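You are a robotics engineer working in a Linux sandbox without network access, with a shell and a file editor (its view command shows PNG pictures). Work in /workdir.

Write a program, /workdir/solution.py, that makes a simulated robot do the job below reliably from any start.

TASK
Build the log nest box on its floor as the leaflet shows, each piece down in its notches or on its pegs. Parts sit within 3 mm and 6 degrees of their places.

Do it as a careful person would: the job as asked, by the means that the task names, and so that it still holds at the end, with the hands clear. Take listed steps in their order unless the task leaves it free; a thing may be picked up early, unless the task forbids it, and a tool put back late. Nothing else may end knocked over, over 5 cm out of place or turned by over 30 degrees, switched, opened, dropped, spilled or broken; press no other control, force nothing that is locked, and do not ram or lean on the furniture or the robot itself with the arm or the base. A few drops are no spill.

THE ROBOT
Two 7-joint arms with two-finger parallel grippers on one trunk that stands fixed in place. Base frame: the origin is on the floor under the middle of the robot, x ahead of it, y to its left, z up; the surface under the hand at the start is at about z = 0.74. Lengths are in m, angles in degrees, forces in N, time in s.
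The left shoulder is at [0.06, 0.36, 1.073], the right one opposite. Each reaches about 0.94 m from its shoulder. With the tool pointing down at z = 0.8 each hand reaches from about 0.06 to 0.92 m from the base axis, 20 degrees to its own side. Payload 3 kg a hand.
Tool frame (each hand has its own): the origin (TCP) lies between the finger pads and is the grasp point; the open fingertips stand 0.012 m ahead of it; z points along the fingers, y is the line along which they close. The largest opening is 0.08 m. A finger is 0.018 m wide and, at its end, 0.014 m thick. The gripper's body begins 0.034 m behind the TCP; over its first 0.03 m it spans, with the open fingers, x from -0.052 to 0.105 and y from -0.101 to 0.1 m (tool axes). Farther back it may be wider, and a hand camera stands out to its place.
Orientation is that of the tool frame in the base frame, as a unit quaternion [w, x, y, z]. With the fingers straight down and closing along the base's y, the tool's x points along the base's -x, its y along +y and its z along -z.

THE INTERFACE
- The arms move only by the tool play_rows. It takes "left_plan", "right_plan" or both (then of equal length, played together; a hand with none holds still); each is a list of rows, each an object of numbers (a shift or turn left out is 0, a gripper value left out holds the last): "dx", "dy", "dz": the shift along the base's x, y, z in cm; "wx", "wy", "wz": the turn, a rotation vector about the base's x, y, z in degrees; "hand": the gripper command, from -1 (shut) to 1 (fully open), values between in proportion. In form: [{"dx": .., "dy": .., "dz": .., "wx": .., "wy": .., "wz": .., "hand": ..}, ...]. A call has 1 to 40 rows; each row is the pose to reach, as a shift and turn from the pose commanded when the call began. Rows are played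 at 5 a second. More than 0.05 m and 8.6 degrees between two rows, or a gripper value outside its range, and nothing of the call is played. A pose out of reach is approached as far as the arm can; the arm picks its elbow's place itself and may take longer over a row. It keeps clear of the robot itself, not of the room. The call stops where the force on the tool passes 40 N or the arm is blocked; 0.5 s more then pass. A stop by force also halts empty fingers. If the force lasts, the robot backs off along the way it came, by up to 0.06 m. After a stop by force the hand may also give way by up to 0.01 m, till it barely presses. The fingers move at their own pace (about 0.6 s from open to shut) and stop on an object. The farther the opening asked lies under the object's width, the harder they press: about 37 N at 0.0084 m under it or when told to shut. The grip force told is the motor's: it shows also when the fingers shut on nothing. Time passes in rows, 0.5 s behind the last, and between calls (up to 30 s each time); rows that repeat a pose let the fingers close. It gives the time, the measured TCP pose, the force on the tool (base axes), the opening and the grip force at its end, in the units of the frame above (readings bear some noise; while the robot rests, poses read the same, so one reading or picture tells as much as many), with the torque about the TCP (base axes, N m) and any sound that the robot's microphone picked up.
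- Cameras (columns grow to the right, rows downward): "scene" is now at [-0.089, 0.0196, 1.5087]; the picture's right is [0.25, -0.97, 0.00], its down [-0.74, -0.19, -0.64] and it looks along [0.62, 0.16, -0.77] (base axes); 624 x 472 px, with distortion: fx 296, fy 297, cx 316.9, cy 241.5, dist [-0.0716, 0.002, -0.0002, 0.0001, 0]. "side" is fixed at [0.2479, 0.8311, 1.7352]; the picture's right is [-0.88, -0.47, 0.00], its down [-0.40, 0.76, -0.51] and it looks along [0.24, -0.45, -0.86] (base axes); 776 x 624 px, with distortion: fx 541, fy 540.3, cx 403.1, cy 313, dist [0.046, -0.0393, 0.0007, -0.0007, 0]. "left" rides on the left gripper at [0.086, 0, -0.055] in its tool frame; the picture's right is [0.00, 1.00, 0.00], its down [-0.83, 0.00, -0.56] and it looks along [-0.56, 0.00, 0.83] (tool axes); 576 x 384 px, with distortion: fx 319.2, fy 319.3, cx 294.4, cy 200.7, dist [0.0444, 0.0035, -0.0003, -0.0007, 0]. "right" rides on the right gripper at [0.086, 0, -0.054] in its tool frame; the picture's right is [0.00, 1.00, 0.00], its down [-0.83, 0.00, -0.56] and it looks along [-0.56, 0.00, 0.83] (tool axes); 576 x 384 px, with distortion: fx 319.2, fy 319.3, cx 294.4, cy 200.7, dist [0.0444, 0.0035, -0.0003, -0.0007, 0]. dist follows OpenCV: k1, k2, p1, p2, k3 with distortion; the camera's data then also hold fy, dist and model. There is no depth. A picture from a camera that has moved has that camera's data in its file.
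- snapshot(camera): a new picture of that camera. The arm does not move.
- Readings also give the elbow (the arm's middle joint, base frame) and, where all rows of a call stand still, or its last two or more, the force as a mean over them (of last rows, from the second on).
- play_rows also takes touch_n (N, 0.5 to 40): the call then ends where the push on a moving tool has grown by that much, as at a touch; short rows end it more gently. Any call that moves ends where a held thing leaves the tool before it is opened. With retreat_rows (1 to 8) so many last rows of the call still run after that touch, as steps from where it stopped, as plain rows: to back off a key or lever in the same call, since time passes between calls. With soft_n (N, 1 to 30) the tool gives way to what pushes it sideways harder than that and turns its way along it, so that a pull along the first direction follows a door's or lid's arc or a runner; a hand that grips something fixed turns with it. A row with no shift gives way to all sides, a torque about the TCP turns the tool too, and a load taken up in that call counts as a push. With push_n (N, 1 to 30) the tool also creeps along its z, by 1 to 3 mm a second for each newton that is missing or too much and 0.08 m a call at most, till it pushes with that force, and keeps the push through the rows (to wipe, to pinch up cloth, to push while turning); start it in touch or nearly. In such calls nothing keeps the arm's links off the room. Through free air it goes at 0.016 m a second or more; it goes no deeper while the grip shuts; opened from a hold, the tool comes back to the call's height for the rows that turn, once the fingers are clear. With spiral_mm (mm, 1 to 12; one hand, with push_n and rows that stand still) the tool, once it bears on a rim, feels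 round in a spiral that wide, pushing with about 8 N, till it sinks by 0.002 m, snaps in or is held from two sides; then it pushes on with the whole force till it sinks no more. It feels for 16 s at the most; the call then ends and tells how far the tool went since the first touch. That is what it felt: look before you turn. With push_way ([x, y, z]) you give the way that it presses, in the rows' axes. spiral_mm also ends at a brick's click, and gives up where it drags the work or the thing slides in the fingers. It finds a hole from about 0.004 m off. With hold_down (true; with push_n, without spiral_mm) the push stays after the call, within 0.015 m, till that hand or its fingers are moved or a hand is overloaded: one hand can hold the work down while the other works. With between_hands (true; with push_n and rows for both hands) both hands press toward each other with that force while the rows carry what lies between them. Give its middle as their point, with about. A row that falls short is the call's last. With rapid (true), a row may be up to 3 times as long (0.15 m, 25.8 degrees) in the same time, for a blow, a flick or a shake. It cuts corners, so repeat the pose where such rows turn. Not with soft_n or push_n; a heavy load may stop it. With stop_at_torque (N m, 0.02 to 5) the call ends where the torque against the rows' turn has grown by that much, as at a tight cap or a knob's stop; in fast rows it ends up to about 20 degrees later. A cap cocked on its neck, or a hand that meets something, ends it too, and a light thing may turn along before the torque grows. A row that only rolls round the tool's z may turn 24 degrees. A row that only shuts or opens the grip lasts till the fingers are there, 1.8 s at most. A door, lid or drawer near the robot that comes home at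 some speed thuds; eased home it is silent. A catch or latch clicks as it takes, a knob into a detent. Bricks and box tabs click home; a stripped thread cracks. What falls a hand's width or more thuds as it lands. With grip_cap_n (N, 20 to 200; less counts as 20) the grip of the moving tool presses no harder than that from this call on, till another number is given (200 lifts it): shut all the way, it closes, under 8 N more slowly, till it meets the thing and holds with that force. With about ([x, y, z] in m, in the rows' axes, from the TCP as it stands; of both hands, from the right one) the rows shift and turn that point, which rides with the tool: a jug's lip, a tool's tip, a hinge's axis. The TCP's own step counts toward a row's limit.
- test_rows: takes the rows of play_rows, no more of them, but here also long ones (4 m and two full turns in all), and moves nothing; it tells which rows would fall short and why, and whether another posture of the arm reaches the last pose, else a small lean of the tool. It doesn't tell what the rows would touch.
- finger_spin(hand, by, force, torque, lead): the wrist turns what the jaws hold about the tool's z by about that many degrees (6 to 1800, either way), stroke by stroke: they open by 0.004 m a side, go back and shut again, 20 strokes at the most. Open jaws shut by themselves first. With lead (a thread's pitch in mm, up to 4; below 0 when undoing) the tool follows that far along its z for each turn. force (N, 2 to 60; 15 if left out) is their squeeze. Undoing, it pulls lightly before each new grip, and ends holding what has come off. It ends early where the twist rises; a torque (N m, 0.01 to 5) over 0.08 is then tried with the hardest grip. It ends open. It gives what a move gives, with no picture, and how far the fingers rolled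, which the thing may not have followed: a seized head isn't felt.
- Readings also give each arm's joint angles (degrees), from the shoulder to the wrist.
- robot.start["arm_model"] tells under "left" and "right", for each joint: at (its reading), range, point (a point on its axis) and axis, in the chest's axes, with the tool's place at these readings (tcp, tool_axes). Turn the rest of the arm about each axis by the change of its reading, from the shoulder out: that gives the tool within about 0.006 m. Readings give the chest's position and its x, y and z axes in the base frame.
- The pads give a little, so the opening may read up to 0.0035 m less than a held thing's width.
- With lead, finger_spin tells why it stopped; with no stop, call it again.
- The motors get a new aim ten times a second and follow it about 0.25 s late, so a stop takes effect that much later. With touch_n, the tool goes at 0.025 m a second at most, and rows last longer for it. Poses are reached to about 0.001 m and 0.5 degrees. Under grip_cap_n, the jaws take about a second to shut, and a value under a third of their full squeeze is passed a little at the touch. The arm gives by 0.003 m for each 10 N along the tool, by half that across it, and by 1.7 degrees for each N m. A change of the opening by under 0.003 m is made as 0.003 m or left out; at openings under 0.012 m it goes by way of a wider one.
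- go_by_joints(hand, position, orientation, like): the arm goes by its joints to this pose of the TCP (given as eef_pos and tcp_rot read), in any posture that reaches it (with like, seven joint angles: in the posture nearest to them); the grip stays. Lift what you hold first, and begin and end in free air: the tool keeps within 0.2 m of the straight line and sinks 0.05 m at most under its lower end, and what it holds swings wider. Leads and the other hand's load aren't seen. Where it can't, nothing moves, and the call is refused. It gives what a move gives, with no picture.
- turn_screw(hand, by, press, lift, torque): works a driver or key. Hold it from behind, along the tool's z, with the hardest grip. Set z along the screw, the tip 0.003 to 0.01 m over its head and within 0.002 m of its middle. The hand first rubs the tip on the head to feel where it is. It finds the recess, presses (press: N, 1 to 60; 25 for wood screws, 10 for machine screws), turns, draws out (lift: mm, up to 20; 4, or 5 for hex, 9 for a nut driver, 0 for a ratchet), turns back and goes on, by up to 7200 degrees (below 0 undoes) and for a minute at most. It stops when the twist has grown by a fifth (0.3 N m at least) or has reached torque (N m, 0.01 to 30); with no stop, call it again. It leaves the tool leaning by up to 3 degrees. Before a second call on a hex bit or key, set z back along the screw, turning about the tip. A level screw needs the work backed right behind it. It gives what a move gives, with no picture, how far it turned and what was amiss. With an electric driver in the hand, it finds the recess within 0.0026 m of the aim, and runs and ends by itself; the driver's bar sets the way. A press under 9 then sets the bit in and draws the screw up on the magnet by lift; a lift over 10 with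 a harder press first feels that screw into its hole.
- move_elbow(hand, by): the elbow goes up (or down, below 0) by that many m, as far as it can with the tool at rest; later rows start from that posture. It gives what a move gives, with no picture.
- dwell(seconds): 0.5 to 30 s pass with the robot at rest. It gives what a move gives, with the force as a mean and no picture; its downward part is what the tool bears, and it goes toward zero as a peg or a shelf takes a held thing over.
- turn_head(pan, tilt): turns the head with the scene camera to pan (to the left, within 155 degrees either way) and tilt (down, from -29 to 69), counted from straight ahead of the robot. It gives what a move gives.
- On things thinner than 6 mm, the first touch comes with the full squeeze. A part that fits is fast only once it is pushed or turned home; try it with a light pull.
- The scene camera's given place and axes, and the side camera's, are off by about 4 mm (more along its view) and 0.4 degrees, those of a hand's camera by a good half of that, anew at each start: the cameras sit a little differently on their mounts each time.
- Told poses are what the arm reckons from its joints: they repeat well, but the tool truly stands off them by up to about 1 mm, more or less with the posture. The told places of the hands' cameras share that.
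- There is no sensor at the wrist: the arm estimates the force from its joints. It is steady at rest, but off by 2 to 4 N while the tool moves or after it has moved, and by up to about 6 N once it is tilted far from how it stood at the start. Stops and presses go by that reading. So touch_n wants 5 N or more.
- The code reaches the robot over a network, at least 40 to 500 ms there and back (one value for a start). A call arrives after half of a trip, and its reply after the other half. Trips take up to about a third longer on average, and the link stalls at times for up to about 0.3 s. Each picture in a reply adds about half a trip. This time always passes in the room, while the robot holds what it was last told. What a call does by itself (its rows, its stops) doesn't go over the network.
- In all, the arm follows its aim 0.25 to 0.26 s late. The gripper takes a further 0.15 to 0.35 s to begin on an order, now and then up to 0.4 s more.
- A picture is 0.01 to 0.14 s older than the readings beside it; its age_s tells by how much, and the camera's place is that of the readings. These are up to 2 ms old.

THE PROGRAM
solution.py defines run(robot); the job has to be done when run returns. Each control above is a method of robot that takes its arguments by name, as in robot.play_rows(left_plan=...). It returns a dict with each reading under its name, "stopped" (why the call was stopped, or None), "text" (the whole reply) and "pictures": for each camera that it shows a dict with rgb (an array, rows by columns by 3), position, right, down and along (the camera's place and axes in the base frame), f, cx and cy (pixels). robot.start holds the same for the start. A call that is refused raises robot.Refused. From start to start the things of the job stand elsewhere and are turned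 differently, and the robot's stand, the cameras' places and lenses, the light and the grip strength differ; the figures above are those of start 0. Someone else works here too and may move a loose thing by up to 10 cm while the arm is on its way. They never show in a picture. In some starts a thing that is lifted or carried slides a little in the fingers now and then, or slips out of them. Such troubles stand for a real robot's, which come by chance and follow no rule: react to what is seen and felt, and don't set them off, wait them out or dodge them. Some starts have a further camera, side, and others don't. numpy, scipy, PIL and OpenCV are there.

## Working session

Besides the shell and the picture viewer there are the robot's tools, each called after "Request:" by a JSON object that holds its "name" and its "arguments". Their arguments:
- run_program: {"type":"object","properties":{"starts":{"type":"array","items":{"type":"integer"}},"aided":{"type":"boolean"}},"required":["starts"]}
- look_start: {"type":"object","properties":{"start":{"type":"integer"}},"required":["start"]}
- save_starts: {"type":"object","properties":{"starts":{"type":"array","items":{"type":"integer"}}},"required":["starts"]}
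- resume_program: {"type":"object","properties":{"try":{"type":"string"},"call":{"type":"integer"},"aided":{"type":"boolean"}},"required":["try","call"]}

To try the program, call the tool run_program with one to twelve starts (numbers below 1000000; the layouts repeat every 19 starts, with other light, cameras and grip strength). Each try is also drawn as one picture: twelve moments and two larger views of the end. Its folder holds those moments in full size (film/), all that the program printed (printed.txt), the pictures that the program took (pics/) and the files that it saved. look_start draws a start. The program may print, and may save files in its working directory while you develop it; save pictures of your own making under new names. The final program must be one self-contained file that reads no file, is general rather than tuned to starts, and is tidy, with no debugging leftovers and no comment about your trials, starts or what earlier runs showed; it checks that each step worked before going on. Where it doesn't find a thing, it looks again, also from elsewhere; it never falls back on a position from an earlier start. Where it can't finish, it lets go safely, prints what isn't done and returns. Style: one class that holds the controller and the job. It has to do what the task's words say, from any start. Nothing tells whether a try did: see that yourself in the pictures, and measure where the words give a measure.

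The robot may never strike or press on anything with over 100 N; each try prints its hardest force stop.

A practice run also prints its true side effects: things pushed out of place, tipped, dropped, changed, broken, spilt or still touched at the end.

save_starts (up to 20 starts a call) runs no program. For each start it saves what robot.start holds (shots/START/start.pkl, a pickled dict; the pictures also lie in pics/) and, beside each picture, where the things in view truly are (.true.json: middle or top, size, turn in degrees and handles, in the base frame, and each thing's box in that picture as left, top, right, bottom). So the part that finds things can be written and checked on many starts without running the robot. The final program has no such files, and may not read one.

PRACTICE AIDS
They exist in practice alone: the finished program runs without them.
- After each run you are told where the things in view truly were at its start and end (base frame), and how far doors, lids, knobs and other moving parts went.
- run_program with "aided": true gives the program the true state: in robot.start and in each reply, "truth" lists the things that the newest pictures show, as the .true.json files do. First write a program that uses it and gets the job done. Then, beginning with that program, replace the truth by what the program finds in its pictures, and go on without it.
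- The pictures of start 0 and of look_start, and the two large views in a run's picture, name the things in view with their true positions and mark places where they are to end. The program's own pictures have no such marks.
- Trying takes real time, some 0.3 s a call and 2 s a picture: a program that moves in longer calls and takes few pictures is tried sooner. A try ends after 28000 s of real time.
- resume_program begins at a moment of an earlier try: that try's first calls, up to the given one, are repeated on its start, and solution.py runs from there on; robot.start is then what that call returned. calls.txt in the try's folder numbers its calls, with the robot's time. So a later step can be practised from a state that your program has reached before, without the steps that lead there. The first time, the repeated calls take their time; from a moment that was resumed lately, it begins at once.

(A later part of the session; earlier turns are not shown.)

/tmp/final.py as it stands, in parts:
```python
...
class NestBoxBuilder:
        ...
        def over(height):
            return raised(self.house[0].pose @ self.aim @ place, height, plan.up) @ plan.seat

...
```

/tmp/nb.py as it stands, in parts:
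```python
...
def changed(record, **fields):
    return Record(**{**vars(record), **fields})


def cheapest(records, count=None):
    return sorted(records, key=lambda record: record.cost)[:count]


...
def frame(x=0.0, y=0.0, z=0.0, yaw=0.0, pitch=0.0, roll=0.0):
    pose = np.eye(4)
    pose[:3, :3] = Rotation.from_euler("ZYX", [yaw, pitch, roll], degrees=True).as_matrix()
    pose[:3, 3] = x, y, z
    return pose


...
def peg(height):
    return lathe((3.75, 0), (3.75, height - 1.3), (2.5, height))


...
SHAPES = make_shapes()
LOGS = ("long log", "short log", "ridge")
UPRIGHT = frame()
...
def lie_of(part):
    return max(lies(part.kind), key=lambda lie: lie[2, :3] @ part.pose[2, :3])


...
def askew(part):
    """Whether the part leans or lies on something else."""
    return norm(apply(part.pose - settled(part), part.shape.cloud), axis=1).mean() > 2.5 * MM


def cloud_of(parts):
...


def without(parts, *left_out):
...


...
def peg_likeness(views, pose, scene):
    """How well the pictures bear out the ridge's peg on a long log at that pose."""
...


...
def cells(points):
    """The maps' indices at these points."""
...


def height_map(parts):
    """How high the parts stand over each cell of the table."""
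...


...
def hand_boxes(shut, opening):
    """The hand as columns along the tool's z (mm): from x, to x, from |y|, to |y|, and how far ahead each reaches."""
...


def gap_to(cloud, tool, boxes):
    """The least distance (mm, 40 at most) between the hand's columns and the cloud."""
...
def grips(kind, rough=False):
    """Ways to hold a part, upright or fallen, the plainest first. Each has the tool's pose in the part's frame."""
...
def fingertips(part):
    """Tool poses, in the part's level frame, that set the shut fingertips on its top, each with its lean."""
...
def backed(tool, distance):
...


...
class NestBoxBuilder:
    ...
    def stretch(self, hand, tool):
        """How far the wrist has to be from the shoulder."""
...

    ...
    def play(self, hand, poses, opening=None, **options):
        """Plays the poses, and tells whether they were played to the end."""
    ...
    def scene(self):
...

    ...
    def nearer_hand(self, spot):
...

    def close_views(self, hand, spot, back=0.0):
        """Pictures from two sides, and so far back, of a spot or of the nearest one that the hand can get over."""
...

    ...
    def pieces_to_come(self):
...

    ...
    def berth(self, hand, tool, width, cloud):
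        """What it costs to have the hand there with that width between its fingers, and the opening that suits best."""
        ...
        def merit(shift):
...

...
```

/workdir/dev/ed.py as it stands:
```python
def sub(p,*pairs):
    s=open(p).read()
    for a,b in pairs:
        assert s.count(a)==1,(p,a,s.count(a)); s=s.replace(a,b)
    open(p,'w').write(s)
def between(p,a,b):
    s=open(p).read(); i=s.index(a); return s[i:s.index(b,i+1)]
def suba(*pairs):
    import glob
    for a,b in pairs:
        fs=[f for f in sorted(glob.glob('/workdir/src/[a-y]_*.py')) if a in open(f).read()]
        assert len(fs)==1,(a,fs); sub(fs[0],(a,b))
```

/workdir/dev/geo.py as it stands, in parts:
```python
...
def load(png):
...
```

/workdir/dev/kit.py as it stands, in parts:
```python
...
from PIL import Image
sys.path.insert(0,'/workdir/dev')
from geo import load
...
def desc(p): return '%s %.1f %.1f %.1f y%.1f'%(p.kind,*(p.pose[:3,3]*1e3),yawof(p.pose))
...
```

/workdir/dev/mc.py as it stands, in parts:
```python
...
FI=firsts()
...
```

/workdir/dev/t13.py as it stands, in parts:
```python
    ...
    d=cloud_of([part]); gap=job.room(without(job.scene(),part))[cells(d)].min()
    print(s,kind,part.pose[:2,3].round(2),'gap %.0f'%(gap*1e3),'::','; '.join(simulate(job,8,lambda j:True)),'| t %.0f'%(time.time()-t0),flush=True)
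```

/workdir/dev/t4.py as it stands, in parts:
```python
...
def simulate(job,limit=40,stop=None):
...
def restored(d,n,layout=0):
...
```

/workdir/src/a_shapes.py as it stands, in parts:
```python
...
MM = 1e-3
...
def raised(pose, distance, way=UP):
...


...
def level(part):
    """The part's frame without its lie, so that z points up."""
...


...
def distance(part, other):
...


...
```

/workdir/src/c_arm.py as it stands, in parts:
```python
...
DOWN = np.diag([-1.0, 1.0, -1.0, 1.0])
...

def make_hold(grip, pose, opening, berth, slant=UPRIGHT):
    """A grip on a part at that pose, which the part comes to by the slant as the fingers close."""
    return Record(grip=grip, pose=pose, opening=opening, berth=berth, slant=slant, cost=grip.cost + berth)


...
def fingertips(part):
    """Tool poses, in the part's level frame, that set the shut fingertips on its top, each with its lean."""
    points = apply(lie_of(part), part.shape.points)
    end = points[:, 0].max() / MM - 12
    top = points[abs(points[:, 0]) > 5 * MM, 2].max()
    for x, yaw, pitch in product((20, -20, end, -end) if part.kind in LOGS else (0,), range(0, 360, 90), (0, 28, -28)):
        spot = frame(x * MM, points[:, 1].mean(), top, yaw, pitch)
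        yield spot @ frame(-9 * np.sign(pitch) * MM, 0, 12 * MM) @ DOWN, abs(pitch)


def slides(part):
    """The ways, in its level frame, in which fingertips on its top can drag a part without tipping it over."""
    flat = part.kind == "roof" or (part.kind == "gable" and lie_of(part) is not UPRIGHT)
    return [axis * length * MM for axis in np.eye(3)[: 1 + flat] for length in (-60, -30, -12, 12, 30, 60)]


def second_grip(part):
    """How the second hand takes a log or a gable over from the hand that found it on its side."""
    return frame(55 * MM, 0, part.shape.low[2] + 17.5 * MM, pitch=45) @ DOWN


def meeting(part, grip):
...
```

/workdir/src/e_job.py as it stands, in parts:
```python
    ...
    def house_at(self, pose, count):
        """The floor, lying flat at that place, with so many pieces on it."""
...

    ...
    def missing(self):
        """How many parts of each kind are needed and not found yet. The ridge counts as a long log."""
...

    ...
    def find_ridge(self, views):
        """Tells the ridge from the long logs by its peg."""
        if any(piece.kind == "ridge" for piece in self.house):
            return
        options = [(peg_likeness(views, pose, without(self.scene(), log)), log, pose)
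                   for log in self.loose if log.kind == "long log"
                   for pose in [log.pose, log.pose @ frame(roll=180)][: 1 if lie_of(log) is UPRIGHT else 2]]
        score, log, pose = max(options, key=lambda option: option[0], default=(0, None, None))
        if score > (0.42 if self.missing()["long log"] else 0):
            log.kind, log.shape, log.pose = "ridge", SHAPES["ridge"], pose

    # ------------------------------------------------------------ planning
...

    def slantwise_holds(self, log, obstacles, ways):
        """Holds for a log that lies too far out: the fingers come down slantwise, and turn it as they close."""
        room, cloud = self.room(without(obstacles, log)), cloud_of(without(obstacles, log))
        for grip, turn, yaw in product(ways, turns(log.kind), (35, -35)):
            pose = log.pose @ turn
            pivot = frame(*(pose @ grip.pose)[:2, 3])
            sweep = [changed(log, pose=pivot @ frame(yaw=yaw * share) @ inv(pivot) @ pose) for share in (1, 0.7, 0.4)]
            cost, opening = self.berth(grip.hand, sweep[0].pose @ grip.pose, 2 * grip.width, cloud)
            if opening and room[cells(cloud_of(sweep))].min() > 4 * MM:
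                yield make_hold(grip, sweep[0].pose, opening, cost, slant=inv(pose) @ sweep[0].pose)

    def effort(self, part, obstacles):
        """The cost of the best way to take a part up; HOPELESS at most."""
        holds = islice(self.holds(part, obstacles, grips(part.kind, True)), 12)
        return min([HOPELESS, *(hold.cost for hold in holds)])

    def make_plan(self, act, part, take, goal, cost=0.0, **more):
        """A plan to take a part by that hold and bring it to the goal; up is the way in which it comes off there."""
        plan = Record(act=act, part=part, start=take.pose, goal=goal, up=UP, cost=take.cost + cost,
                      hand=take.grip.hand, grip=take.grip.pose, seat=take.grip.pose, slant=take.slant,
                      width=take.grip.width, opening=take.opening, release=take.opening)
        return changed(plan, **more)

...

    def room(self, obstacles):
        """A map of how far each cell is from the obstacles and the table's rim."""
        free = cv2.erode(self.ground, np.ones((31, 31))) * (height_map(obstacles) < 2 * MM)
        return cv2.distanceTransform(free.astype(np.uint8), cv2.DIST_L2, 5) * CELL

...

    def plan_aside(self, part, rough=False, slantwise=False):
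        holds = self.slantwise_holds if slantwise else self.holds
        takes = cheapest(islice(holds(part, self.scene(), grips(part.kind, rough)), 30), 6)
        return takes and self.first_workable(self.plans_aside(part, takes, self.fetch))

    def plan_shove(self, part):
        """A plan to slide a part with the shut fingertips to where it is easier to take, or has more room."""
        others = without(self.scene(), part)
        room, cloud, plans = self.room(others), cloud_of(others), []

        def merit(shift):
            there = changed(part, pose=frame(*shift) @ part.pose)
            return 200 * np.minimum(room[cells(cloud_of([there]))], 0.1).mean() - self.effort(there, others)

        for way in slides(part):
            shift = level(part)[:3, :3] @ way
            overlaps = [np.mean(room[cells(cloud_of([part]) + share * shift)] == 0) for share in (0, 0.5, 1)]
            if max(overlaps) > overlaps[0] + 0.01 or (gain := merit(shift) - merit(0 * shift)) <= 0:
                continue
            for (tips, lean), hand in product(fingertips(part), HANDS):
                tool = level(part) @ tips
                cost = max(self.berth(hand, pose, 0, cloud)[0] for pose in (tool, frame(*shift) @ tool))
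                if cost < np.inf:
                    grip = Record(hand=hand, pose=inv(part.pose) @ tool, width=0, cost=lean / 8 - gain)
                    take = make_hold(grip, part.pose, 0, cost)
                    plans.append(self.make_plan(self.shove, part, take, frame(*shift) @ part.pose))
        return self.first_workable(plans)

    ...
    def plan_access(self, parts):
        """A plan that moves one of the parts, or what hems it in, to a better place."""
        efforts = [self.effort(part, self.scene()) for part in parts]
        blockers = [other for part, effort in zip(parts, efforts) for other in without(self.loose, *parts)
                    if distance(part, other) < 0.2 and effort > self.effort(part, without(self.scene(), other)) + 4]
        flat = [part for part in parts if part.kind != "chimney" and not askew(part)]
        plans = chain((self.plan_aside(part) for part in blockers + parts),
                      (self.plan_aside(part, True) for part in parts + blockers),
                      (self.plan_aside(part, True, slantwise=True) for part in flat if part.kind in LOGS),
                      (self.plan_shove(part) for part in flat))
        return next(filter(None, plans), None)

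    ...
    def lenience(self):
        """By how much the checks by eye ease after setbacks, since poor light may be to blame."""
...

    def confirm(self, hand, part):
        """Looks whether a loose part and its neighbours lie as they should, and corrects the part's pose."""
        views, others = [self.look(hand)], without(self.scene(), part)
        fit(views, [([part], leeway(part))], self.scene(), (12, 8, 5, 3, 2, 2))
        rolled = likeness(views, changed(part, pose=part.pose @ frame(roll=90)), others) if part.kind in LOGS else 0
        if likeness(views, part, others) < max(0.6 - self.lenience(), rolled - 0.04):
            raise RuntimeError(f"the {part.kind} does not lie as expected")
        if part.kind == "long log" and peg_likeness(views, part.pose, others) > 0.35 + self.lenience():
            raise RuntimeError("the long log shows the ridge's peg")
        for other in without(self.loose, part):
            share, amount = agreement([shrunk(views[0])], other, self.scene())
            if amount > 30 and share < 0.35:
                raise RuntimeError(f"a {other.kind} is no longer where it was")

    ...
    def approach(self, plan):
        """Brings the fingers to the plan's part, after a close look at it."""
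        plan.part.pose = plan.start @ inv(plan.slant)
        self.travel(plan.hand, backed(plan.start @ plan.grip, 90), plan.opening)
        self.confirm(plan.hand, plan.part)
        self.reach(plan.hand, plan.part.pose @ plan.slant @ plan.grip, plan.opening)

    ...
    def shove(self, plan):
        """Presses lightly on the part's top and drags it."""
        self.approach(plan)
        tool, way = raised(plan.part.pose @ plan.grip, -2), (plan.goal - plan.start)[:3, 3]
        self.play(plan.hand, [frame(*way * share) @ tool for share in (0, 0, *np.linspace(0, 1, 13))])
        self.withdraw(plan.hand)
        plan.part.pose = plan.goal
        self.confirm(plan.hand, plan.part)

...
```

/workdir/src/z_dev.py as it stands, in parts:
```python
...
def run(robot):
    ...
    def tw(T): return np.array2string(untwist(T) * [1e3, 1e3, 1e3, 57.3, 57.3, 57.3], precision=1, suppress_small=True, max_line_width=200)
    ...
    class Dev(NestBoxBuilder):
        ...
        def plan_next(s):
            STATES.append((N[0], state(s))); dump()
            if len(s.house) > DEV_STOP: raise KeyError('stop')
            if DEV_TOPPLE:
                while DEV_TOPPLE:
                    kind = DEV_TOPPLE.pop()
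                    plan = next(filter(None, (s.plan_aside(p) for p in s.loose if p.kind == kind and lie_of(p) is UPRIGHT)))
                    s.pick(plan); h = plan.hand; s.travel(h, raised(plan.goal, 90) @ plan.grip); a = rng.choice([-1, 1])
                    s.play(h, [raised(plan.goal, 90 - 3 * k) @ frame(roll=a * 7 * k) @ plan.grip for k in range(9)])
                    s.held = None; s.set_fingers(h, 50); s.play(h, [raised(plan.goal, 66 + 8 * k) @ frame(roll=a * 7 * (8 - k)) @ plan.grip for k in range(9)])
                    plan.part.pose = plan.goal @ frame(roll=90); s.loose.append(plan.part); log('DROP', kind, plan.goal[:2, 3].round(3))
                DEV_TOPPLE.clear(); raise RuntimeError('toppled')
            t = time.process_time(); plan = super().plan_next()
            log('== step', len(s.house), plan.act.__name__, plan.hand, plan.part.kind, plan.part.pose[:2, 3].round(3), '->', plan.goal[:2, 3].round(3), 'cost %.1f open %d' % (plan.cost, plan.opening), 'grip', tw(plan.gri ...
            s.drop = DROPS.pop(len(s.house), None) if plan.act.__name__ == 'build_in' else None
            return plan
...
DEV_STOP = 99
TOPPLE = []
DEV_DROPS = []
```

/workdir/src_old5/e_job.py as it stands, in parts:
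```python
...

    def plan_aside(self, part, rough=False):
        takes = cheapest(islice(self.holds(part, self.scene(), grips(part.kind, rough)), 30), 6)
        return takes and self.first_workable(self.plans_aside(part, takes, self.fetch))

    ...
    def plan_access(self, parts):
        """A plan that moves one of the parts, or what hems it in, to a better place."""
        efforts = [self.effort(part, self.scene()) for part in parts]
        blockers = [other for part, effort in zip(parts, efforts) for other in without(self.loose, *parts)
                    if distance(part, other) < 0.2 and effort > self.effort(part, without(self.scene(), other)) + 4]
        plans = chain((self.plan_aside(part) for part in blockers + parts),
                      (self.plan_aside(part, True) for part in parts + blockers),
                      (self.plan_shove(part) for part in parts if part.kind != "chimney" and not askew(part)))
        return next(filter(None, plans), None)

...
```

```bash
cd /workdir && cat > /tmp/e1.py <<'EOF'
import sys; sys.path.insert(0,'/workdir/dev')
from ed import *
old=between('src/e_job.py','    def slantwise_holds','    def effort')
suba(
(old,''),
('''def make_hold(grip, pose, opening, berth, slant=UPRIGHT):
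    """A grip on a part at that pose, which the part comes to by the slant as the fingers close."""
    return Record(grip=grip, pose=pose, opening=opening, berth=berth, slant=slant, cost=grip.cost + berth)
''','''def make_hold(grip, pose, opening, berth):
    """A grip on a part at that pose, with the fingers' opening and the cost of the hand's berth there."""
    return Record(grip=grip, pose=pose, opening=opening, berth=berth, cost=grip.cost + berth)
'''),
(' seat=take.grip.pose, slant=take.slant,\n',' seat=take.grip.pose,\n'),
('''    def plan_aside(self, part, rough=False, slantwise=False):
        holds = self.slantwise_holds if slantwise else self.holds
        takes = cheapest(islice(holds(part, self.scene(), grips(part.kind, rough)), 30), 6)
''','''    def plan_aside(self, part, rough=False):
        takes = cheapest(islice(self.holds(part, self.scene(), grips(part.kind, rough)), 30), 6)
'''),
('''        flat = [part for part in parts if part.kind != "chimney" and not askew(part)]
''',''),
('''                      (self.plan_aside(part, True, slantwise=True) for part in flat if part.kind in LOGS),
                      (self.plan_shove(part) for part in flat))
''','''                      (self.plan_shove(part) for part in parts if part.kind != "chimney" and not askew(part)))
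'''),
('plan.part.pose = plan.start @ inv(plan.slant)','plan.part.pose = plan.start'),
('plan.part.pose @ plan.slant @ plan.grip','plan.part.pose @ plan.grip'),
('''            return 200 * np.minimum(room[cells(cloud_of([there]))], 0.1).mean() - self.effort(there, others)
''','''            farness = min(norm((there.pose[:3, 3] - shoulder)[:2]) for shoulder in self.shoulders.values())
            roominess = np.minimum(room[cells(cloud_of([there]))], 0.1).mean()
            return 200 * roominess - 600 * max(farness, 0.78) - self.effort(there, others)
'''),
('''        options = [(peg_likeness(views, pose, without(self.scene(), log)), log, pose)
                   for log in self.loose if log.kind == "long log"
                   for pose in [log.pose, log.pose @ frame(roll=180)][: 1 if lie_of(log) is UPRIGHT else 2]]
        score, log, pose = max(options, key=lambda option: option[0], default=(0, None, None))
        if score > (0.42 if self.missing()["long log"] else 0):
            log.kind, log.shape, log.pose = "ridge", SHAPES["ridge"], pose
''','''        options = [Record(log=log, pose=pose) for log in self.loose if log.kind == "long log"
                   for pose in [log.pose, log.pose @ frame(roll=180)][: 1 if lie_of(log) is UPRIGHT else 2]]

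        def score(option):
            return peg_likeness(views, option.pose, without(self.scene(), option.log))

        rivals = sorted(options, key=score)[-2:]
        if len(rivals) == 2 and score(rivals[1]) < score(rivals[0]) + 0.2:
            for spot in (rival.pose[:3, 3] for rival in rivals):
                views += self.close_views(self.nearer_hand(spot), spot)
        best = max(options, key=score, default=None)
        if best and score(best) > (0.42 if self.missing()["long log"] else 0):
            best.log.kind, best.log.shape, best.log.pose = "ridge", SHAPES["ridge"], best.pose
'''),
('"""Tells the ridge from the long logs by its peg."""','"""Tells the ridge from the long logs by its peg. In doubt, it looks closely at the likeliest two."""'),
('peg_likeness(views, part.pose, others) > 0.35 + self.lenience()','peg_likeness(views, part.pose, others) > 0.32 + self.lenience() / 2'),
)
EOF
python3 /tmp/e1.py && cat > /tmp/a.py <<'EOF'
import sys; sys.path.insert(0,'/workdir/dev')
from mc import *
rng=np.random.default_rng(int(sys.argv[1]))
for k in range(10):
    l=8; job=restored(*FI[l],l)
    log=max([p for p in job.loose if p.kind=='long log'],key=lambda p:norm(p.pose[:2,3]-job.shoulders['left'][:2]))
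    job.house=job.house_at(job.house[0].pose,13); job.loose=[log]
    log.pose=frame(*rng.normal(size=2)*0.002)@log.pose; f=job.fixtures[0]; f.pose=f.pose@frame(*rng.normal(size=2)*0.004,0,rng.normal()*.7)
    print(desc(log),desc(f),simulate(job,stop=lambda j:True),flush=True)
EOF
OMP_NUM_THREADS=1 python3 /tmp/a.py 0 > /tmp/o0 & OMP_NUM_THREADS=1 python3 /tmp/a.py 1 >/tmp/o1; wait; cat /tmp/o0 /tmp/o1; for d in runs/0[12]*_start{8,27,46}; do grep -h -m1 "^.*survey" $d/log.txt; done 2>/dev/null; python3 - <<'EOF'
import pickle,glob,numpy as np
for f in sorted(glob.glob('/workdir/runs/0[23]*_start*/fits.pkl')):
    try: S=pickle.load(open(f,'rb'))[1]
    except Exception: continue
    P=np.array([[*s['fixtures'][0][1][:2,3]*1e3,np.degrees(np.arctan2(s['fixtures'][0][1][1,0],s['fixtures'][0][1][0,0]))] for k,s in S if s.get('fixtures')])
    U=np.unique(P.round(1),axis=0)
    if len(U)>1: print(f.split('/')[-2],U.tolist()[:5])
EOF
```

```text
long log 875.9 629.6 750.9 y97.5 leaflet 883.6 306.4 740.0 y-0.1 ['SHOVE(0.87,0.64) l long  c-6.2 o0 r-28p0', 'FETCH(0.84,0.62) l long  c29.2 o29 r-20p0', 'l long  c9.5 o38 r0p-12']
long log 876.4 632.5 750.9 y97.5 leaflet 884.8 303.2 740.0 y-0.6 ['FETCH(0.79,0.57) l long  c29.3 o29 r-20p0', 'l long  c7.6 o38']
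long log 874.4 630.0 750.9 y97.5 leaflet 871.7 305.1 740.0 y-0.6 ['FETCH(0.77,0.52) l long  c33.9 o27 r-20p12', 'l long  c7.6 o38']
long log 874.2 628.8 750.9 y97.5 leaflet 879.7 307.6 740.0 y1.0 ['FETCH(0.77,0.52) l long  c31.1 o29 r-20p0', 'l long  c7.6 o38']
long log 875.4 632.6 750.9 y97.5 leaflet 878.3 307.4 740.0 y0.9 ['FAIL found no long log that a hand can get at']
long log 875.8 628.4 750.9 y97.5 leaflet 877.3 304.2 740.0 y0.4 ['FAIL found no long log that a hand can get at']
long log 873.6 629.5 750.9 y97.5 leaflet 880.4 308.2 740.0 y0.4 ['FETCH(0.77,0.52) l long  c29.9 o29 r-20p0', 'l long  c7.5 o38']
long log 876.3 628.6 750.9 y97.5 leaflet 880.5 309.1 740.0 y1.3 ['FAIL found no long log that a hand can get at']
long log 873.1 632.9 750.9 y97.5 leaflet 886.4 309.2 740.0 y0.5 ['FETCH(0.77,0.52) l long  c30.3 o29 r-20p0', 'l long  c7.5 o38']
long log 875.0 632.8 750.9 y97.5 leaflet 888.8 313.2 740.0 y1.2 ['SHOVE(0.87,0.64) l long  c-6.2 o0 r-28p0', 'FETCH(0.84,0.62) l long  c29.1 o29 r-20p0', 'l long  c9.7 o38 r0p-12']
long log 876.3 631.6 750.9 y97.5 leaflet 882.3 300.8 740.0 y0.9 ['FAIL found no long log that a hand can get at']
long log 876.5 628.8 750.9 y97.5 leaflet 883.3 307.5 740.0 y0.5 ['SHOVE(0.87,0.64) l long  c-5.0 o0 r-28p0', 'FETCH(0.84,0.62) l long  c30.1 o29 r-20p0', 'l long  c9.6 o38 r0p-12']
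long log 875.7 631.0 750.9 y97.5 leaflet 878.1 305.3 740.0 y-0.1 ['SHOVE(0.87,0.66) l long  c-0.8 o0 r-28p0', 'FETCH(0.84,0.62) l long  c33.5 o29 r-20p0', 'l long  c9.6 o38 r0p-12']
long log 876.8 630.0 750.9 y97.5 leaflet 879.8 302.9 740.0 y0.1 ['FAIL found no long log that a hand can get at']
long log 875.6 629.4 750.9 y97.5 leaflet 886.2 310.1 740.0 y-1.6 ['SHOVE(0.87,0.64) l long  c-6.8 o0 r-28p0', 'FETCH(0.84,0.62) l long  c28.7 o29 r-20p0', 'l long  c9.5 o38 r0p-12']
long log 871.9 629.6 750.9 y97.5 leaflet 879.3 306.8 740.0 y0.4 ['FETCH(0.77,0.52) l long  c28.3 o29 r-20p0', 'l long  c7.6 o38']
long log 879.9 627.7 750.9 y97.5 leaflet 879.5 314.2 740.0 y0.7 ['FAIL found no long log that a hand can get at']
long log 877.0 628.9 750.9 y97.5 leaflet 874.4 306.6 740.0 y0.4 ['FAIL found no long log that a hand can get at']
long log 873.2 628.5 750.9 y97.5 leaflet 880.7 302.2 740.0 y0.2 ['FETCH(0.77,0.52) l long  c29.0 o29 r-20p0', 'l long  c7.5 o38']
long log 875.8 630.0 750.9 y97.5 leaflet 879.0 308.4 740.0 y0.9 ['FAIL found no long log that a hand can get at']
[40 87s] survey from 0 house 0 {'roof': 2, 'long log': 8, 'short log': 6, 'ridge': 1, 'gable': 2, 'chimney': 1} [0.8  0.84 0.87 0.87]
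[39 91s] survey from 0 house 0 {'chimney': 1, 'gable': 2, 'long log': 8, 'short log': 6, 'roof': 2, 'ridge': 1} [0.76 0.79 0.81 0.83] 29s
020_start39 [[869.0, 308.0, -1.4], [872.0, 307.0, -1.6]]
020_start41 [[869.0, 135.0, 4.1], [872.0, 137.0, 4.4]]
020_start42 [[741.0, 169.0, -0.8], [743.0, 171.0, -0.8]]
020_start43 [[871.0, 9.0, 0.3], [872.0, 10.0, 0.0], [872.0, 11.0, 0.0]]
020_start46 [[881.0, 306.0, 0.3], [884.0, 301.0, 0.0]]
021_start44 [[880.0, 164.0, -1.7], [882.0, 163.0, -1.1]]
027_start45 [[729.0, 261.0, -1.4], [730.0, 263.0, -1.1]]
027_start47 [[839.0, 157.0, 1.4], [839.0, 158.0, 1.4], [839.0, 159.0, 1.4]]
027_start48 [[879.0, 187.0, 0.3], [881.0, 188.0, 0.3], [881.0, 189.0, -0.3], [882.0, 187.0, 0.0], [882.0, 188.0, 0.0]]
027_start52 [[702.0, 133.0, -0.6], [703.0, 135.0, -0.3]]
027_start53 [[811.0, 70.0, -5.2], [812.0, 69.0, -5.5]]
027_start55 [[886.0, 84.0, -1.7], [887.0, 87.0, -0.8]]
027_start70 [[884.0, 202.0, 0.0], [886.0, 201.0, 0.0]]
030_start49 [[784.0, 222.0, 0.0], [786.0, 220.0, 0.0]]
030_start56 [[842.0, 98.0, 0.0], [845.0, 96.0, -0.3], [845.0, 97.0, -0.3], [845.0, 98.0, -0.3]]
030_start57 [[834.0, 200.0, 0.0], [835.0, 200.0, 0.3]]
030_start58 [[869.0, 304.0, -1.9], [870.0, 309.0, -1.7], [871.0, 307.0, -1.4], [871.0, 309.0, -1.9]]
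030_start59 [[849.0, 124.0, 1.4], [850.0, 126.0, 1.1], [851.0, 123.0, 1.4]]
030_start60 [[873.0, 141.0, 4.1], [874.0, 138.0, 4.4]]
030_start61 [[739.0, 169.0, -0.8], [743.0, 171.0, -0.8]]
```

```bash
cd /workdir && cat > /tmp/e1.py <<'EOF'
import sys; sys.path.insert(0,'/workdir/dev')
from ed import *
suba(
(between('src/a_shapes.py','def slides(part)','def second_grip') if 'def slides' in open('src/a_shapes.py').read() else between('src/c_arm.py','def slides(part)','def second_grip'),
'''def slides(part):
    """Paths, in its level frame, along which fingertips on its top can drag a part without tipping it over."""
    flat = part.kind == "roof" or (part.kind == "gable" and lie_of(part) is not UPRIGHT)
    paths = [np.linspace(0, axis * length, 13) for axis in np.eye(3)[: 1 + flat] for length in (12, 30, 60)]
    if part.kind in LOGS:
        # dragged straight sideways a log would roll, so it goes in a zigzag
        paths.append(np.linspace(0, [0, 20, 0], 33) + np.outer(np.resize([0, 5, 10, 5, 0, -5, -10, -5], 33), [1, 0, 0]))
    return [sign * path * MM for path in paths for sign in (1, -1)]


'''),
('''        for way in slides(part):
            shift = level(part)[:3, :3] @ way
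            overlaps = [np.mean(room[cells(cloud_of([part]) + share * shift)] == 0) for share in (0, 0.5, 1)]
            if max(overlaps) > overlaps[0] + 0.01 or (gain := merit(shift) - merit(0 * shift)) <= 0:
                continue
''','''        for path in (path @ level(part)[:3, :3].T for path in slides(part)):
            overlaps = np.mean(room[cells(cloud_of([part]) + path[:, None])] == 0, axis=1)
            if max(overlaps) > overlaps[0] + 0.01 or (gain := merit(path[-1]) - merit(path[0])) <= 0:
                continue
'''),
('''                cost = max(self.berth(hand, pose, 0, cloud)[0] for pose in (tool, frame(*shift) @ tool))
''','''                cost = max(self.berth(hand, frame(*shift) @ tool, 0, cloud)[0] for shift in path[[0, 2, 6, -1]])
'''),
('''take, frame(*shift) @ part.pose))''','''take, frame(*path[-1]) @ part.pose, path=path))'''),
('''        tool, way = raised(plan.part.pose @ plan.grip, -2), (plan.goal - plan.start)[:3, 3]
        self.play(plan.hand, [frame(*way * share) @ tool for share in (0, 0, *np.linspace(0, 1, 13))])
''','''        tool = raised(plan.part.pose @ plan.grip, -2)
        self.play(plan.hand, [tool, tool] + [frame(*shift) @ tool for shift in plan.path])
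'''),
)
sub('src/z_dev.py',('''            if DEV_TOPPLE:
''','''            if DEV_SHOVE:
                kind, lean = DEV_SHOVE.pop(0); real, tips = slides, fingertips
                g['slides'] = lambda p: real(p)[-2:]; g['fingertips'] = lambda p: (t for t in tips(p) if t[1] == lean)
                try: plan = next(filter(None, (s.plan_shove(p) for p in sorted(s.loose, key=lambda p: -distance(p, s.house[0])) if p.kind == kind)))
                finally: g['slides'], g['fingertips'] = real, tips
                log('== test shove', plan.hand, kind, plan.start[:2, 3].round(3), '->', plan.goal[:2, 3].round(3), tw(plan.grip @ DOWN)); return plan
            if DEV_TOPPLE:
'''),('TOPPLE = []\n','TOPPLE = []\nDEV_SHOVE = []\n'))
EOF
python3 /tmp/e1.py && (OMP_NUM_THREADS=1 python3 /tmp/a8.py 2>/dev/null; true); cat > /tmp/a8.py <<'EOF'
import sys; sys.path.insert(0,'/workdir/dev')
from mc import *
rng=np.random.default_rng(int(sys.argv[1]))
for k in range(10):
    l=8; job=restored(*FI[l],l)
    log=max([p for p in job.loose if p.kind=='long log'],key=lambda p:norm(p.pose[:2,3]-job.shoulders['left'][:2]))
    job.house=job.house_at(job.house[0].pose,13); job.loose=[log]
    log.pose=frame(*rng.normal(size=2)*0.002)@log.pose; f=job.fixtures[0]; f.pose=f.pose@frame(*rng.normal(size=2)*0.004,0,rng.normal()*.7); t=time.time()
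    print(simulate(job,stop=lambda j:True),'%.0f'%(time.time()-t),flush=True)
EOF
OMP_NUM_THREADS=1 python3 /tmp/a8.py 0 > /tmp/o0 & OMP_NUM_THREADS=1 python3 /tmp/a8.py 1 >/tmp/o1; wait; cat /tmp/o0 /tmp/o1
```

```text
['SHOVE(0.87,0.64) l long  c-6.2 o0 r-28p0', 'FETCH(0.84,0.62) l long  c29.2 o29 r-20p0', 'l long  c9.5 o38 r0p-12'] 2
['FETCH(0.79,0.57) l long  c29.3 o29 r-20p0', 'l long  c7.6 o38'] 1
['FETCH(0.77,0.52) l long  c33.9 o27 r-20p12', 'l long  c7.6 o38'] 1
['FETCH(0.77,0.52) l long  c31.1 o29 r-20p0', 'l long  c7.6 o38'] 1
['FAIL found no long log that a hand can get at'] 1
['FAIL found no long log that a hand can get at'] 1
['FETCH(0.77,0.52) l long  c29.9 o29 r-20p0', 'l long  c7.5 o38'] 1
['FAIL found no long log that a hand can get at'] 1
['FETCH(0.77,0.52) l long  c30.3 o29 r-20p0', 'l long  c7.5 o38'] 1
['SHOVE(0.87,0.64) l long  c-6.2 o0 r-28p0', 'FETCH(0.84,0.62) l long  c29.1 o29 r-20p0', 'l long  c9.7 o38 r0p-12'] 2
['FAIL found no long log that a hand can get at'] 1
['SHOVE(0.87,0.64) l long  c-5.0 o0 r-28p0', 'FETCH(0.84,0.62) l long  c30.1 o29 r-20p0', 'l long  c9.6 o38 r0p-12'] 2
['SHOVE(0.87,0.66) l long  c-0.8 o0 r-28p0', 'FETCH(0.84,0.62) l long  c33.5 o29 r-20p0', 'l long  c9.6 o38 r0p-12'] 2
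['FAIL found no long log that a hand can get at'] 1
['SHOVE(0.87,0.64) l long  c-6.8 o0 r-28p0', 'FETCH(0.84,0.62) l long  c28.7 o29 r-20p0', 'l long  c9.5 o38 r0p-12'] 2
['FETCH(0.77,0.52) l long  c28.3 o29 r-20p0', 'l long  c7.6 o38'] 1
['FAIL found no long log that a hand can get at'] 1
['FAIL found no long log that a hand can get at'] 1
['FETCH(0.77,0.52) l long  c29.0 o29 r-20p0', 'l long  c7.5 o38'] 1
['FAIL found no long log that a hand can get at'] 1
```

```bash
cd /workdir && cat > /tmp/a.py <<'EOF'
import sys; sys.path.insert(0,'/workdir/dev')
from mc import *
l=8; job=restored(*FI[l],l)
log=max([p for p in job.loose if p.kind=='long log'],key=lambda p:norm(p.pose[:2,3]-job.shoulders['left'][:2]))
job.house=job.house_at(job.house[0].pose,13); job.loose=[log]; log.pose=frame(0.002,-0.002)@log.pose
others=without(job.scene(),log); room=job.room(others); cloud=cloud_of(others)
for path in slides(log):
    path=path@level(log)[:3,:3].T
    there=changed(log,pose=frame(*path[-1])@log.pose)
    print((path[-1]*1e3).round(),np.mean(room[cells(cloud_of([log])+path[:,None])]==0,axis=1).max().round(3),'effort %.1f'%job.effort(there,others))
for tips,lean in fingertips(log):
    T=level(log)@tips
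    if lean and job.stretch('left',T)<0.73: print((tips[:3,3]*1e3).round(),T[:3,2].round(2),'%.3f %.3f'%(job.stretch('left',T),job.stretch('left',backed(T,90))),'gap %.0f'%gap_to(cloud,T,hand_boxes(0,3)))
EOF
python3 /tmp/a.py
```

```text
[-2. 12.  0.] 0.09 effort 40.0
[  2. -12.  -0.] 0.142 effort 40.0
[-4. 30.  0.] 0.09 effort 40.0
[  4. -30.  -0.] 0.222 effort 29.7
[-8. 59.  0.] 0.09 effort 40.0
[  8. -59.  -0.] 0.382 effort 40.0
[-20.  -3.  -0.] 0.142 effort 21.6
[20.  3.  0.] 0.14 effort 40.0
[20. -2. 26.] [ 0.47  0.06 -0.88] 0.710 0.657 gap 30
[20. -2. 26.] [ 0.47  0.06 -0.88] 0.710 0.657 gap 30
[-20.  -2.  26.] [ 0.47  0.06 -0.88] 0.703 0.648 gap 7
[-20.  -2.  26.] [ 0.47  0.06 -0.88] 0.703 0.648 gap 7
[82. -2. 26.] [ 0.47  0.06 -0.88] 0.726 0.674 gap 40
[82. -2. 26.] [ 0.47  0.06 -0.88] 0.726 0.674 gap 40
[-82.  -2.  26.] [ 0.47  0.06 -0.88] 0.694 0.639 gap 4
[-82.  -2.  26.] [ 0.47  0.06 -0.88] 0.694 0.639 gap 4
```

```bash
cd /workdir && cat > /tmp/e1.py <<'EOF'
import sys; sys.path.insert(0,'/workdir/dev')
from ed import *
suba(
('''    def room(self, obstacles):
        """A map of how far each cell is from the obstacles and the table's rim."""
        free = cv2.erode(self.ground, np.ones((31, 31))) * (height_map(obstacles) < 2 * MM)
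''','''    def room(self, obstacles, rim=30):
        """A map of how far each cell is from the obstacles and from a strip (mm) along the table's rim."""
        free = cv2.erode(self.ground, np.ones((rim + 1, rim + 1))) * (height_map(obstacles) < 2 * MM)
'''),
('''        room, cloud, plans = self.room(others), cloud_of(others), []
''','''        room, taken, cloud, plans = self.room(others), self.room(others, 0) < 3 * MM, cloud_of(others), []
'''),
('''            overlaps = np.mean(room[cells(cloud_of([part]) + path[:, None])] == 0, axis=1)
''','''            overlaps = taken[cells(cloud_of([part]) + path[:, None])].mean(1)
'''),
('''    for x, yaw, pitch in product((20, -20, end, -end) if part.kind in LOGS else (0,), range(0, 360, 90), (0, 28, -28)):
''','''    places = (20, -20, end, -end) if part.kind in LOGS else (0,)
    for x, yaw, pitch in product(places, range(0, 360, 90), (0, 28, -28, 42, -42)):
'''),
)
EOF
python3 /tmp/e1.py; OMP_NUM_THREADS=1 python3 /tmp/a8.py 0 > /tmp/o0 & OMP_NUM_THREADS=1 python3 /tmp/a8.py 1 >/tmp/o1; wait; cat /tmp/o0 /tmp/o1
```

```text
['SHOVE(0.86,0.63) l long  c-23.4 o0 r-28p0', 'FETCH(0.77,0.52) l long  c23.3 o29 r-20p0', 'l long  c7.5 o38'] 3
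['FETCH(0.79,0.57) l long  c29.3 o29 r-20p0', 'l long  c7.6 o38'] 1
['FETCH(0.77,0.52) l long  c33.9 o27 r-20p12', 'l long  c7.6 o38'] 1
['FETCH(0.77,0.52) l long  c31.1 o29 r-20p0', 'l long  c7.6 o38'] 1
['SHOVE(0.86,0.63) l long  c-23.0 o0 r-28p0', 'FETCH(0.77,0.52) l long  c23.5 o29 r-20p0', 'l long  c7.6 o38'] 3
['SHOVE(0.86,0.63) l long  c-23.0 o0 r-28p0', 'FETCH(0.77,0.52) l long  c23.4 o29 r-20p0', 'l long  c7.6 o38'] 3
['FETCH(0.77,0.52) l long  c29.9 o29 r-20p0', 'l long  c7.5 o38'] 1
['SHOVE(0.86,0.63) l long  c-22.6 o0 r-28p0', 'FETCH(0.77,0.52) l long  c23.5 o29 r-20p0', 'l long  c7.6 o38'] 3
['FETCH(0.77,0.52) l long  c30.3 o29 r-20p0', 'l long  c7.5 o38'] 1
['SHOVE(0.86,0.63) l long  c-23.1 o0 r-28p0', 'FETCH(0.77,0.52) l long  c23.3 o29 r-20p0', 'l long  c7.5 o38'] 3
['SHOVE(0.86,0.63) l long  c-23.4 o0 r-28p0', 'FETCH(0.77,0.52) l long  c23.5 o29 r-20p0', 'l long  c7.5 o38'] 3
['SHOVE(0.86,0.63) l long  c-22.9 o0 r-28p0', 'FETCH(0.77,0.52) l long  c23.4 o29 r-20p0', 'l long  c7.5 o38'] 3
['SHOVE(0.86,0.63) l long  c-23.3 o0 r-28p0', 'FETCH(0.77,0.52) l long  c23.4 o29 r-20p0', 'l long  c7.6 o38'] 3
['SHOVE(0.86,0.63) l long  c-23.2 o0 r-28p0', 'FETCH(0.77,0.52) l long  c23.5 o29 r-20p0', 'l long  c7.5 o38'] 3
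['SHOVE(0.86,0.63) l long  c-23.4 o0 r-28p0', 'FETCH(0.77,0.52) l long  c23.3 o29 r-20p0', 'l long  c7.5 o38'] 3
['FETCH(0.77,0.52) l long  c28.3 o29 r-20p0', 'l long  c7.6 o38'] 1
['FAIL found no long log that a hand can get at'] 1
['SHOVE(0.86,0.63) l long  c-21.2 o0 r-28p0', 'FETCH(0.77,0.52) l long  c23.6 o29 r-20p0', 'l long  c7.6 o38'] 3
['FETCH(0.77,0.52) l long  c29.0 o29 r-20p0', 'l long  c7.5 o38'] 1
['SHOVE(0.86,0.63) l long  c-22.7 o0 r-28p0', 'FETCH(0.77,0.52) l long  c23.5 o29 r-20p0', 'l long  c7.6 o38'] 3
```

```bash
cd /workdir && sed -i "s/^DEV_RESUME = .*/DEV_RESUME = ('030_start56', 39)/; s/^DEV_STOP = .*/DEV_STOP = 4/; s/^DEV_SHOVE = .*/DEV_SHOVE = [('long log', 28), ('long log', 42), ('short log', 28), ('long log', 0)]/" src/z_dev.py && cat src/?_*.py > solution.py && sed -n 36,42p runs/030_start56/calls.txt | cut -c1-150
```

```text
36 87.1 s play_rows
37 87.3 s snapshot
38 93.0 s play_rows
39 93.3 s snapshot
40 100.7 s test_rows
41 103.0 s play_rows
42 103.3 s snapshot
```

Request:
{"name": "resume_program", "arguments": {"try": "030_start56", "call": 39}}

```text
start 56: the program ran to its end; ended at 398 s after 119 calls; force stops 0; side effects: none; picture: runs/031_start56/film.png
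truly, at the start (base frame, m): nest box floor middle [0.568, 0.19, 0.755], turned 168.0 degrees; long notched log middle [0.435, 0.414, 0.751], turned -95.0 degrees; long notched log middle [0.494, 0.45, 0.751], turned -89.0 degrees; short notched log middle [0.438, -0.011, 0.751], turned -86.0 degrees; short notched log middle [0.512, -0.016, 0.751], turned -89.0 degrees; long notched log middle [0.543, 0.415, 0.751], turned -93.0 degrees; long notched log middle [0.593, 0.416, 0.751], turned -90.0 degrees; short notched log middle [0.589, -0.28, 0.751], turned 0.0 degrees; short notched log middle [0.809, -0.062, 0.751], turned -87.0 degrees; long notched log middle [0.64, 0.422, 0.751], turned -86.0 degrees; long notched log middle [0.69, 0.427, 0.751], turned -93.0 degrees; short notched log middle [0.629, -0.1, 0.751], turned 86.0 degrees; short notched log middle [0.702, -0.03, 0.751], turned -83.0 degrees; long notched log middle [0.74, 0.435, 0.751], turned -90.0 degrees; long notched log middle [0.871, 0.445, 0.751], turned 94.0 degrees; holed gable middle [0.523, -0.168, 0.771], turned 128.0 degrees
truly, at the end (base frame, m): nest box floor middle [0.568, 0.19, 0.755], turned 168.0 degrees; long notched log middle [0.578, 0.237, 0.771], turned 168.0 degrees; long notched log middle [0.494, 0.45, 0.751], turned -89.0 degrees; short notched log middle [0.633, 0.177, 0.782], turned -102.0 degrees; short notched log middle [0.504, 0.203, 0.782], turned -102.0 degrees; long notched log middle [0.543, 0.415, 0.751], turned -93.0 degrees; long notched log middle [0.593, 0.416, 0.751], turned -90.0 degrees; short notched log middle [0.589, -0.28, 0.751], turned 0.0 degrees; short notched log middle [0.809, -0.062, 0.751], turned -87.0 degrees; long notched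 log middle [0.64, 0.422, 0.751], turned -86.0 degrees; long notched log middle [0.69, 0.427, 0.751], turned -93.0 degrees; short notched log middle [0.629, -0.1, 0.751], turned 86.0 degrees; short notched log middle [0.702, -0.03, 0.751], turned -83.0 degrees; long notched log middle [0.559, 0.143, 0.771], turned 168.0 degrees; long notched log middle [0.833, 0.44, 0.751], turned 94.0 degrees; holed gable middle [0.523, -0.168, 0.771], turned 128.0 degrees
~~~~^^
  File "solution.py", line 1541, in build_next
    self.carry_out(self.plan_next())
                   ~~~~~~~~~~~~~~^^
  File "solution.py", line 1638, in plan_next
    if len(s.house) > DEV_STOP: raise KeyError('stop')
                                ^^^^^^^^^^^^^^^^^^^^^^
KeyError: 'stop'

built 4 real 227
```

```bash
cd /workdir && cut -c1-200 runs/031_start56/log.txt | head -70
```

```text
[29 136s] survey from 0 house 0 {'gable': 2, 'long log': 8, 'short log': 6, 'ridge': 1, 'roof': 2, 'chimney': 1} [0.77 0.8  0.81 0.81] 20s
[31 159s] == test shove left long log [0.873 0.445] -> [0.853 0.444] [ 20.   -2.3  25.8 -22.   22.   88. ]
[33 166s]    fit long log [ 0.1  0.8 -0.1 -0.  -0.  -0.1] like 0.89 agr 0.92 amt 306 rolled 0.65
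[37 182s]    fit long log [ 0.2 -0.1 -0.3 -0.  -0.   0.1] like 0.91 agr 0.93 amt 305 rolled 0.65
[39 190s] == test shove left long log [0.853 0.444] -> [0.833 0.442] [-20.    1.3  25.9 -32.9  32.9  85.6]
[41 198s]    fit long log [ 0.5 -0.5  0.   0.  -0.  -0. ] like 0.82 agr 0.83 amt 288 rolled 0.61
[45 214s]    fit long log [-2.1 -0.5  0.2  0.   0.  -0.2] like 0.89 agr 0.89 amt 290 rolled 0.64
[47 226s] UNWIND left [-20.5, -21.1, -19.6, 135.9, -6.0, 80.0, 6.0]
[48 226s] == test shove right short log [ 0.44 -0.01] -> [ 0.46  -0.009] [-64.   -2.3  25.8 -22.  -22.  -88. ]
[50 231s]    fit short log [ 0.  -0.6  0.3  0.  -0.   0.2] like 0.83 agr 0.85 amt 244 rolled 0.59
[54 247s]    fit short log [-0.8  1.5  0.4  0.  -0.   1. ] like 0.83 agr 0.84 amt 244 rolled 0.57
[56 259s] UNWIND right [-20.3, -21.0, -19.8, 135.8, -5.9, 80.2, 5.7]
[57 259s] == test shove left long log [0.742 0.435] -> [0.762 0.435] [-20.   0.  23.  -0.   0. -90.]
[59 263s]    fit long log [ 0.1  0.5 -0.   0.   0.  -0.1] like 0.88 agr 0.91 amt 284 rolled 0.67
[63 278s]    fit long log [ 1.   0.5 -0.1  0.   0.  -0.1] like 0.90 agr 0.91 amt 285 rolled 0.69
[64 278s] == step 1 build_in left long log [0.436 0.415] -> [0.579 0.238] cost 7.4 open 38 grip [-18.    0.    4.5   0.    0.    0. ] 5s
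[66 287s]    fit long log [ 0.   0.8  0.2 -0.  -0.  -0.1] like 0.86 agr 0.88 amt 261 rolled 0.64
[71 300s]    search long log [ 0.   0.5  0.3 -0.1  0.2 -0.2] agr 0.78
[71 300s]    fit floor [-0.1  0.5 -0.7 -0.   0.  -0.1] like 0.73 agr 0.74 amt 365 
[73 302s]    search long log [-0.2  0.3  0.2 -0.1  0.4 -0.2] agr 0.81
[73 302s]    fit floor [ 0.1  0.3  0.  -0.  -0.   0.1] like 0.72 agr 0.72 amt 186 
[74 306s]    lower short -0.32 dF [0.4 0.3 0.7] w 0.0212 err [-0.4  0.3 -0.3  0.1  0.  -0.4]
[77 310s]    fit floor [-0.2 -0.3 -0.5  0.   0.  -0.1] like 0.78 agr 0.79 amt 545 
[77 310s]    fit long log [-0.9  0.6  1.5  0.2  0.8  0.1] like 0.72 agr 0.79 amt 246 rolled 0.65
[78 310s] == step 2 build_in left long log [0.761 0.436] -> [0.56  0.143] cost 8.0 open 38 grip [-18.    0.    4.5   0.    0.    0. ] 4s
[80 319s]    fit long log [ 0.1  0.3  0.2  0.  -0.   0.1] like 0.89 agr 0.91 amt 261 rolled 0.66
[85 332s]    search long log [ 1.2  0.1  0.  -0.   0.1 -0. ] agr 0.81
[85 332s]    fit floor [-0.1 -0.4 -0.2 -0.   0.1  0.1] like 0.72 agr 0.72 amt 439 
[87 334s]    search long log [ 1.2 -0.3  0.1  0.   0.3 -0.3] agr 0.81
[87 334s]    fit floor [ 0.1 -0.1 -0.4  0.   0.   0.1] like 0.77 agr 0.77 amt 173 
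[88 338s]    lower short 0.90 dF [-4.3  1.3  2.7] w 0.0212 err [ 0.2 -0.7  0.9  0.2  0.1 -0.3]
[91 342s]    fit floor [-0.1  0.   0.2 -0.   0.  -0.1] like 0.76 agr 0.77 amt 629 
[91 342s]    fit long log [-1.4 -0.   2.6  0.3  0.7 -0.1] like 0.78 agr 0.85 amt 248 rolled 0.66
[92 342s] == step 3 build_in left short log [ 0.458 -0.01 ] -> [0.634 0.177] cost 7.2 open 38 grip [-3.   0.   4.5  0.   0.   0. ] 3s
[94 349s]    fit short log [ 0.1 -1.1 -0.3  0.   0.  -0. ] like 0.89 agr 0.89 amt 275 rolled 0.63
[99 360s]    search short log [ 0.5  0.1 -0.5 -0.   0.  -0.6] agr 0.79
[99 360s]    fit floor [ 0.8  1.  -1.3 -0.   0.   0. ] like 0.67 agr 0.79 amt 470 
[101 363s]    search short log [ 0.2  0.9 -0.1  0.1  0.1 -0.2] agr 0.87
[101 363s]    fit floor [-0.3 -0.1 -0.6 -0.  -0.  -0.1] like 0.78 agr 0.74 amt 272 
[102 367s]    lower short 0.77 dF [-0.6 -0.2  1.7] w 0.0212 err [-0.5  0.3  0.8  0.2 -0.   0.2]
[105 371s]    fit floor [-0.1 -0.4 -0.2 -0.  -0.   0.1] like 0.64 agr 0.77 amt 674 
[105 371s]    fit short log [-1.2  0.5  1.   0.4  0.6  0.2] like 0.90 agr 0.91 amt 276 rolled 0.69
[106 371s] == step 4 build_in left short log [ 0.514 -0.015] -> [0.505 0.204] cost 6.4 open 38 grip [-3.   0.   4.5  0.   0.   0. ] 2s
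[108 376s]    fit short log [ 0.7 -0.4 -0.1  0.   0.  -0. ] like 0.89 agr 0.90 amt 274 rolled 0.63
[113 387s]    search short log [ 0.8  0.9  0.2 -0.   0.1 -0.5] agr 0.89
[113 387s]    fit floor [-0.5  0.1 -0.3  0.   0.   0.1] like 0.68 agr 0.79 amt 485 
[115 390s]    search short log [ 0.2  0.7  0.3 -0.1  0.1 -0.5] agr 0.87
[115 390s]    fit floor [-0.1  0.1 -0.1 -0.   0.   0.1] like 0.75 agr 0.84 amt 252 
[116 394s]    lower short 1.01 dF [-4.4  2.1  2.9] w 0.0212 err [ 0.5 -0.5  1.  -0.3 -0.  -0.4]
[119 398s]    fit floor [ 0.2 -0.3  0.  -0.   0.  -0.1] like 0.62 agr 0.81 amt 627 
[119 398s]    fit short log [-1.1 -0.1  2.2  0.7  1.2 -0.2] like 0.85 agr 0.85 amt 277 rolled 0.61
[119 398s] Traceback (most recent call last):
  File "solution.py", line 1696, in run
    job.build(); job.finish()
    ~~~~~~~~~^^
  File "solution.py", line 1556, in build
    while len(self.house) <= len(STEPS) and self.build_next():
                                            ~~~~~~~~~~~~~~~^^
  File "solution.py", line 1541, in build_next
    self.carry_out(self.plan_next())
                   ~~~~~~~~~~~~~~^^
  File "solution.py", line 1638, in plan_next
    if len(s.house) > DEV_STOP: raise KeyError('stop')
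                                ^^^^^^^^^^^^^^^^^^^^^^
KeyError: 'stop'
```

```bash
cd /workdir && cat > /tmp/a.py <<'EOF'
import sys; sys.path.insert(0,'/workdir/dev')
from t4 import *
job=restored('runs/031_start56',119,18); t=time.time()
roof=min((p for p in job.loose if p.kind=='roof'),key=lambda p:distance(p,job.house[0]))
print(desc(roof),desc(job.fixtures[0]),job.effort(roof,job.fixtures),job.effort(roof,job.house+job.fixtures),job.effort(roof,job.house+job.pieces_to_come()[:1]+job.fixtures),job.effort(roof,job.scene()))
print('; '.join(simulate(job)),time.time()-t)
EOF
python3 /tmp/a.py
```

```text
roof 764.3 216.5 740.6 y91.4 leaflet 845.0 97.0 740.0 y-0.3 3.9969893679129718 4.788015314543571 40 4.788015314543571
FETCH(0.77,0.64) l roof c6.5 o30; l long  c7.9 o29; l long  c7.7 o32; l short c8.3 o38; r short c7.5 o38; l long  c7.1 o38; l long  c8.0 o32; l short c8.5 o38; SHOVE(0.81,-0.12) r short c-28.2 o0 r-28p0; FETCH(0.72,-0.34) r gable c2.0 o38; FETCH(0.55,-0.03) r short c11.2 o38 r0p32; r short c7.4 o38; l long  c7.0 o38; l long  c9.2 o38; l gable c6.9 o38; r gable c6.3 o38; r ridge c9.0 o38; l roof c6.0 o30; l roof c6.8 o30; r chimn c7.2 o36 33.04081916809082
```

```bash
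cd /workdir && sed -i "s/^DEV_STOP = .*/DEV_STOP = 1/; s/^DEV_SHOVE = .*/DEV_SHOVE = [('roof', 0), ('roof', 28), ('roof', 42)]/; s/real(p)\[-2:\]/real(p)[-6:]/" src/z_dev.py && cat src/?_*.py > solution.py
```

```text
(no output)
```

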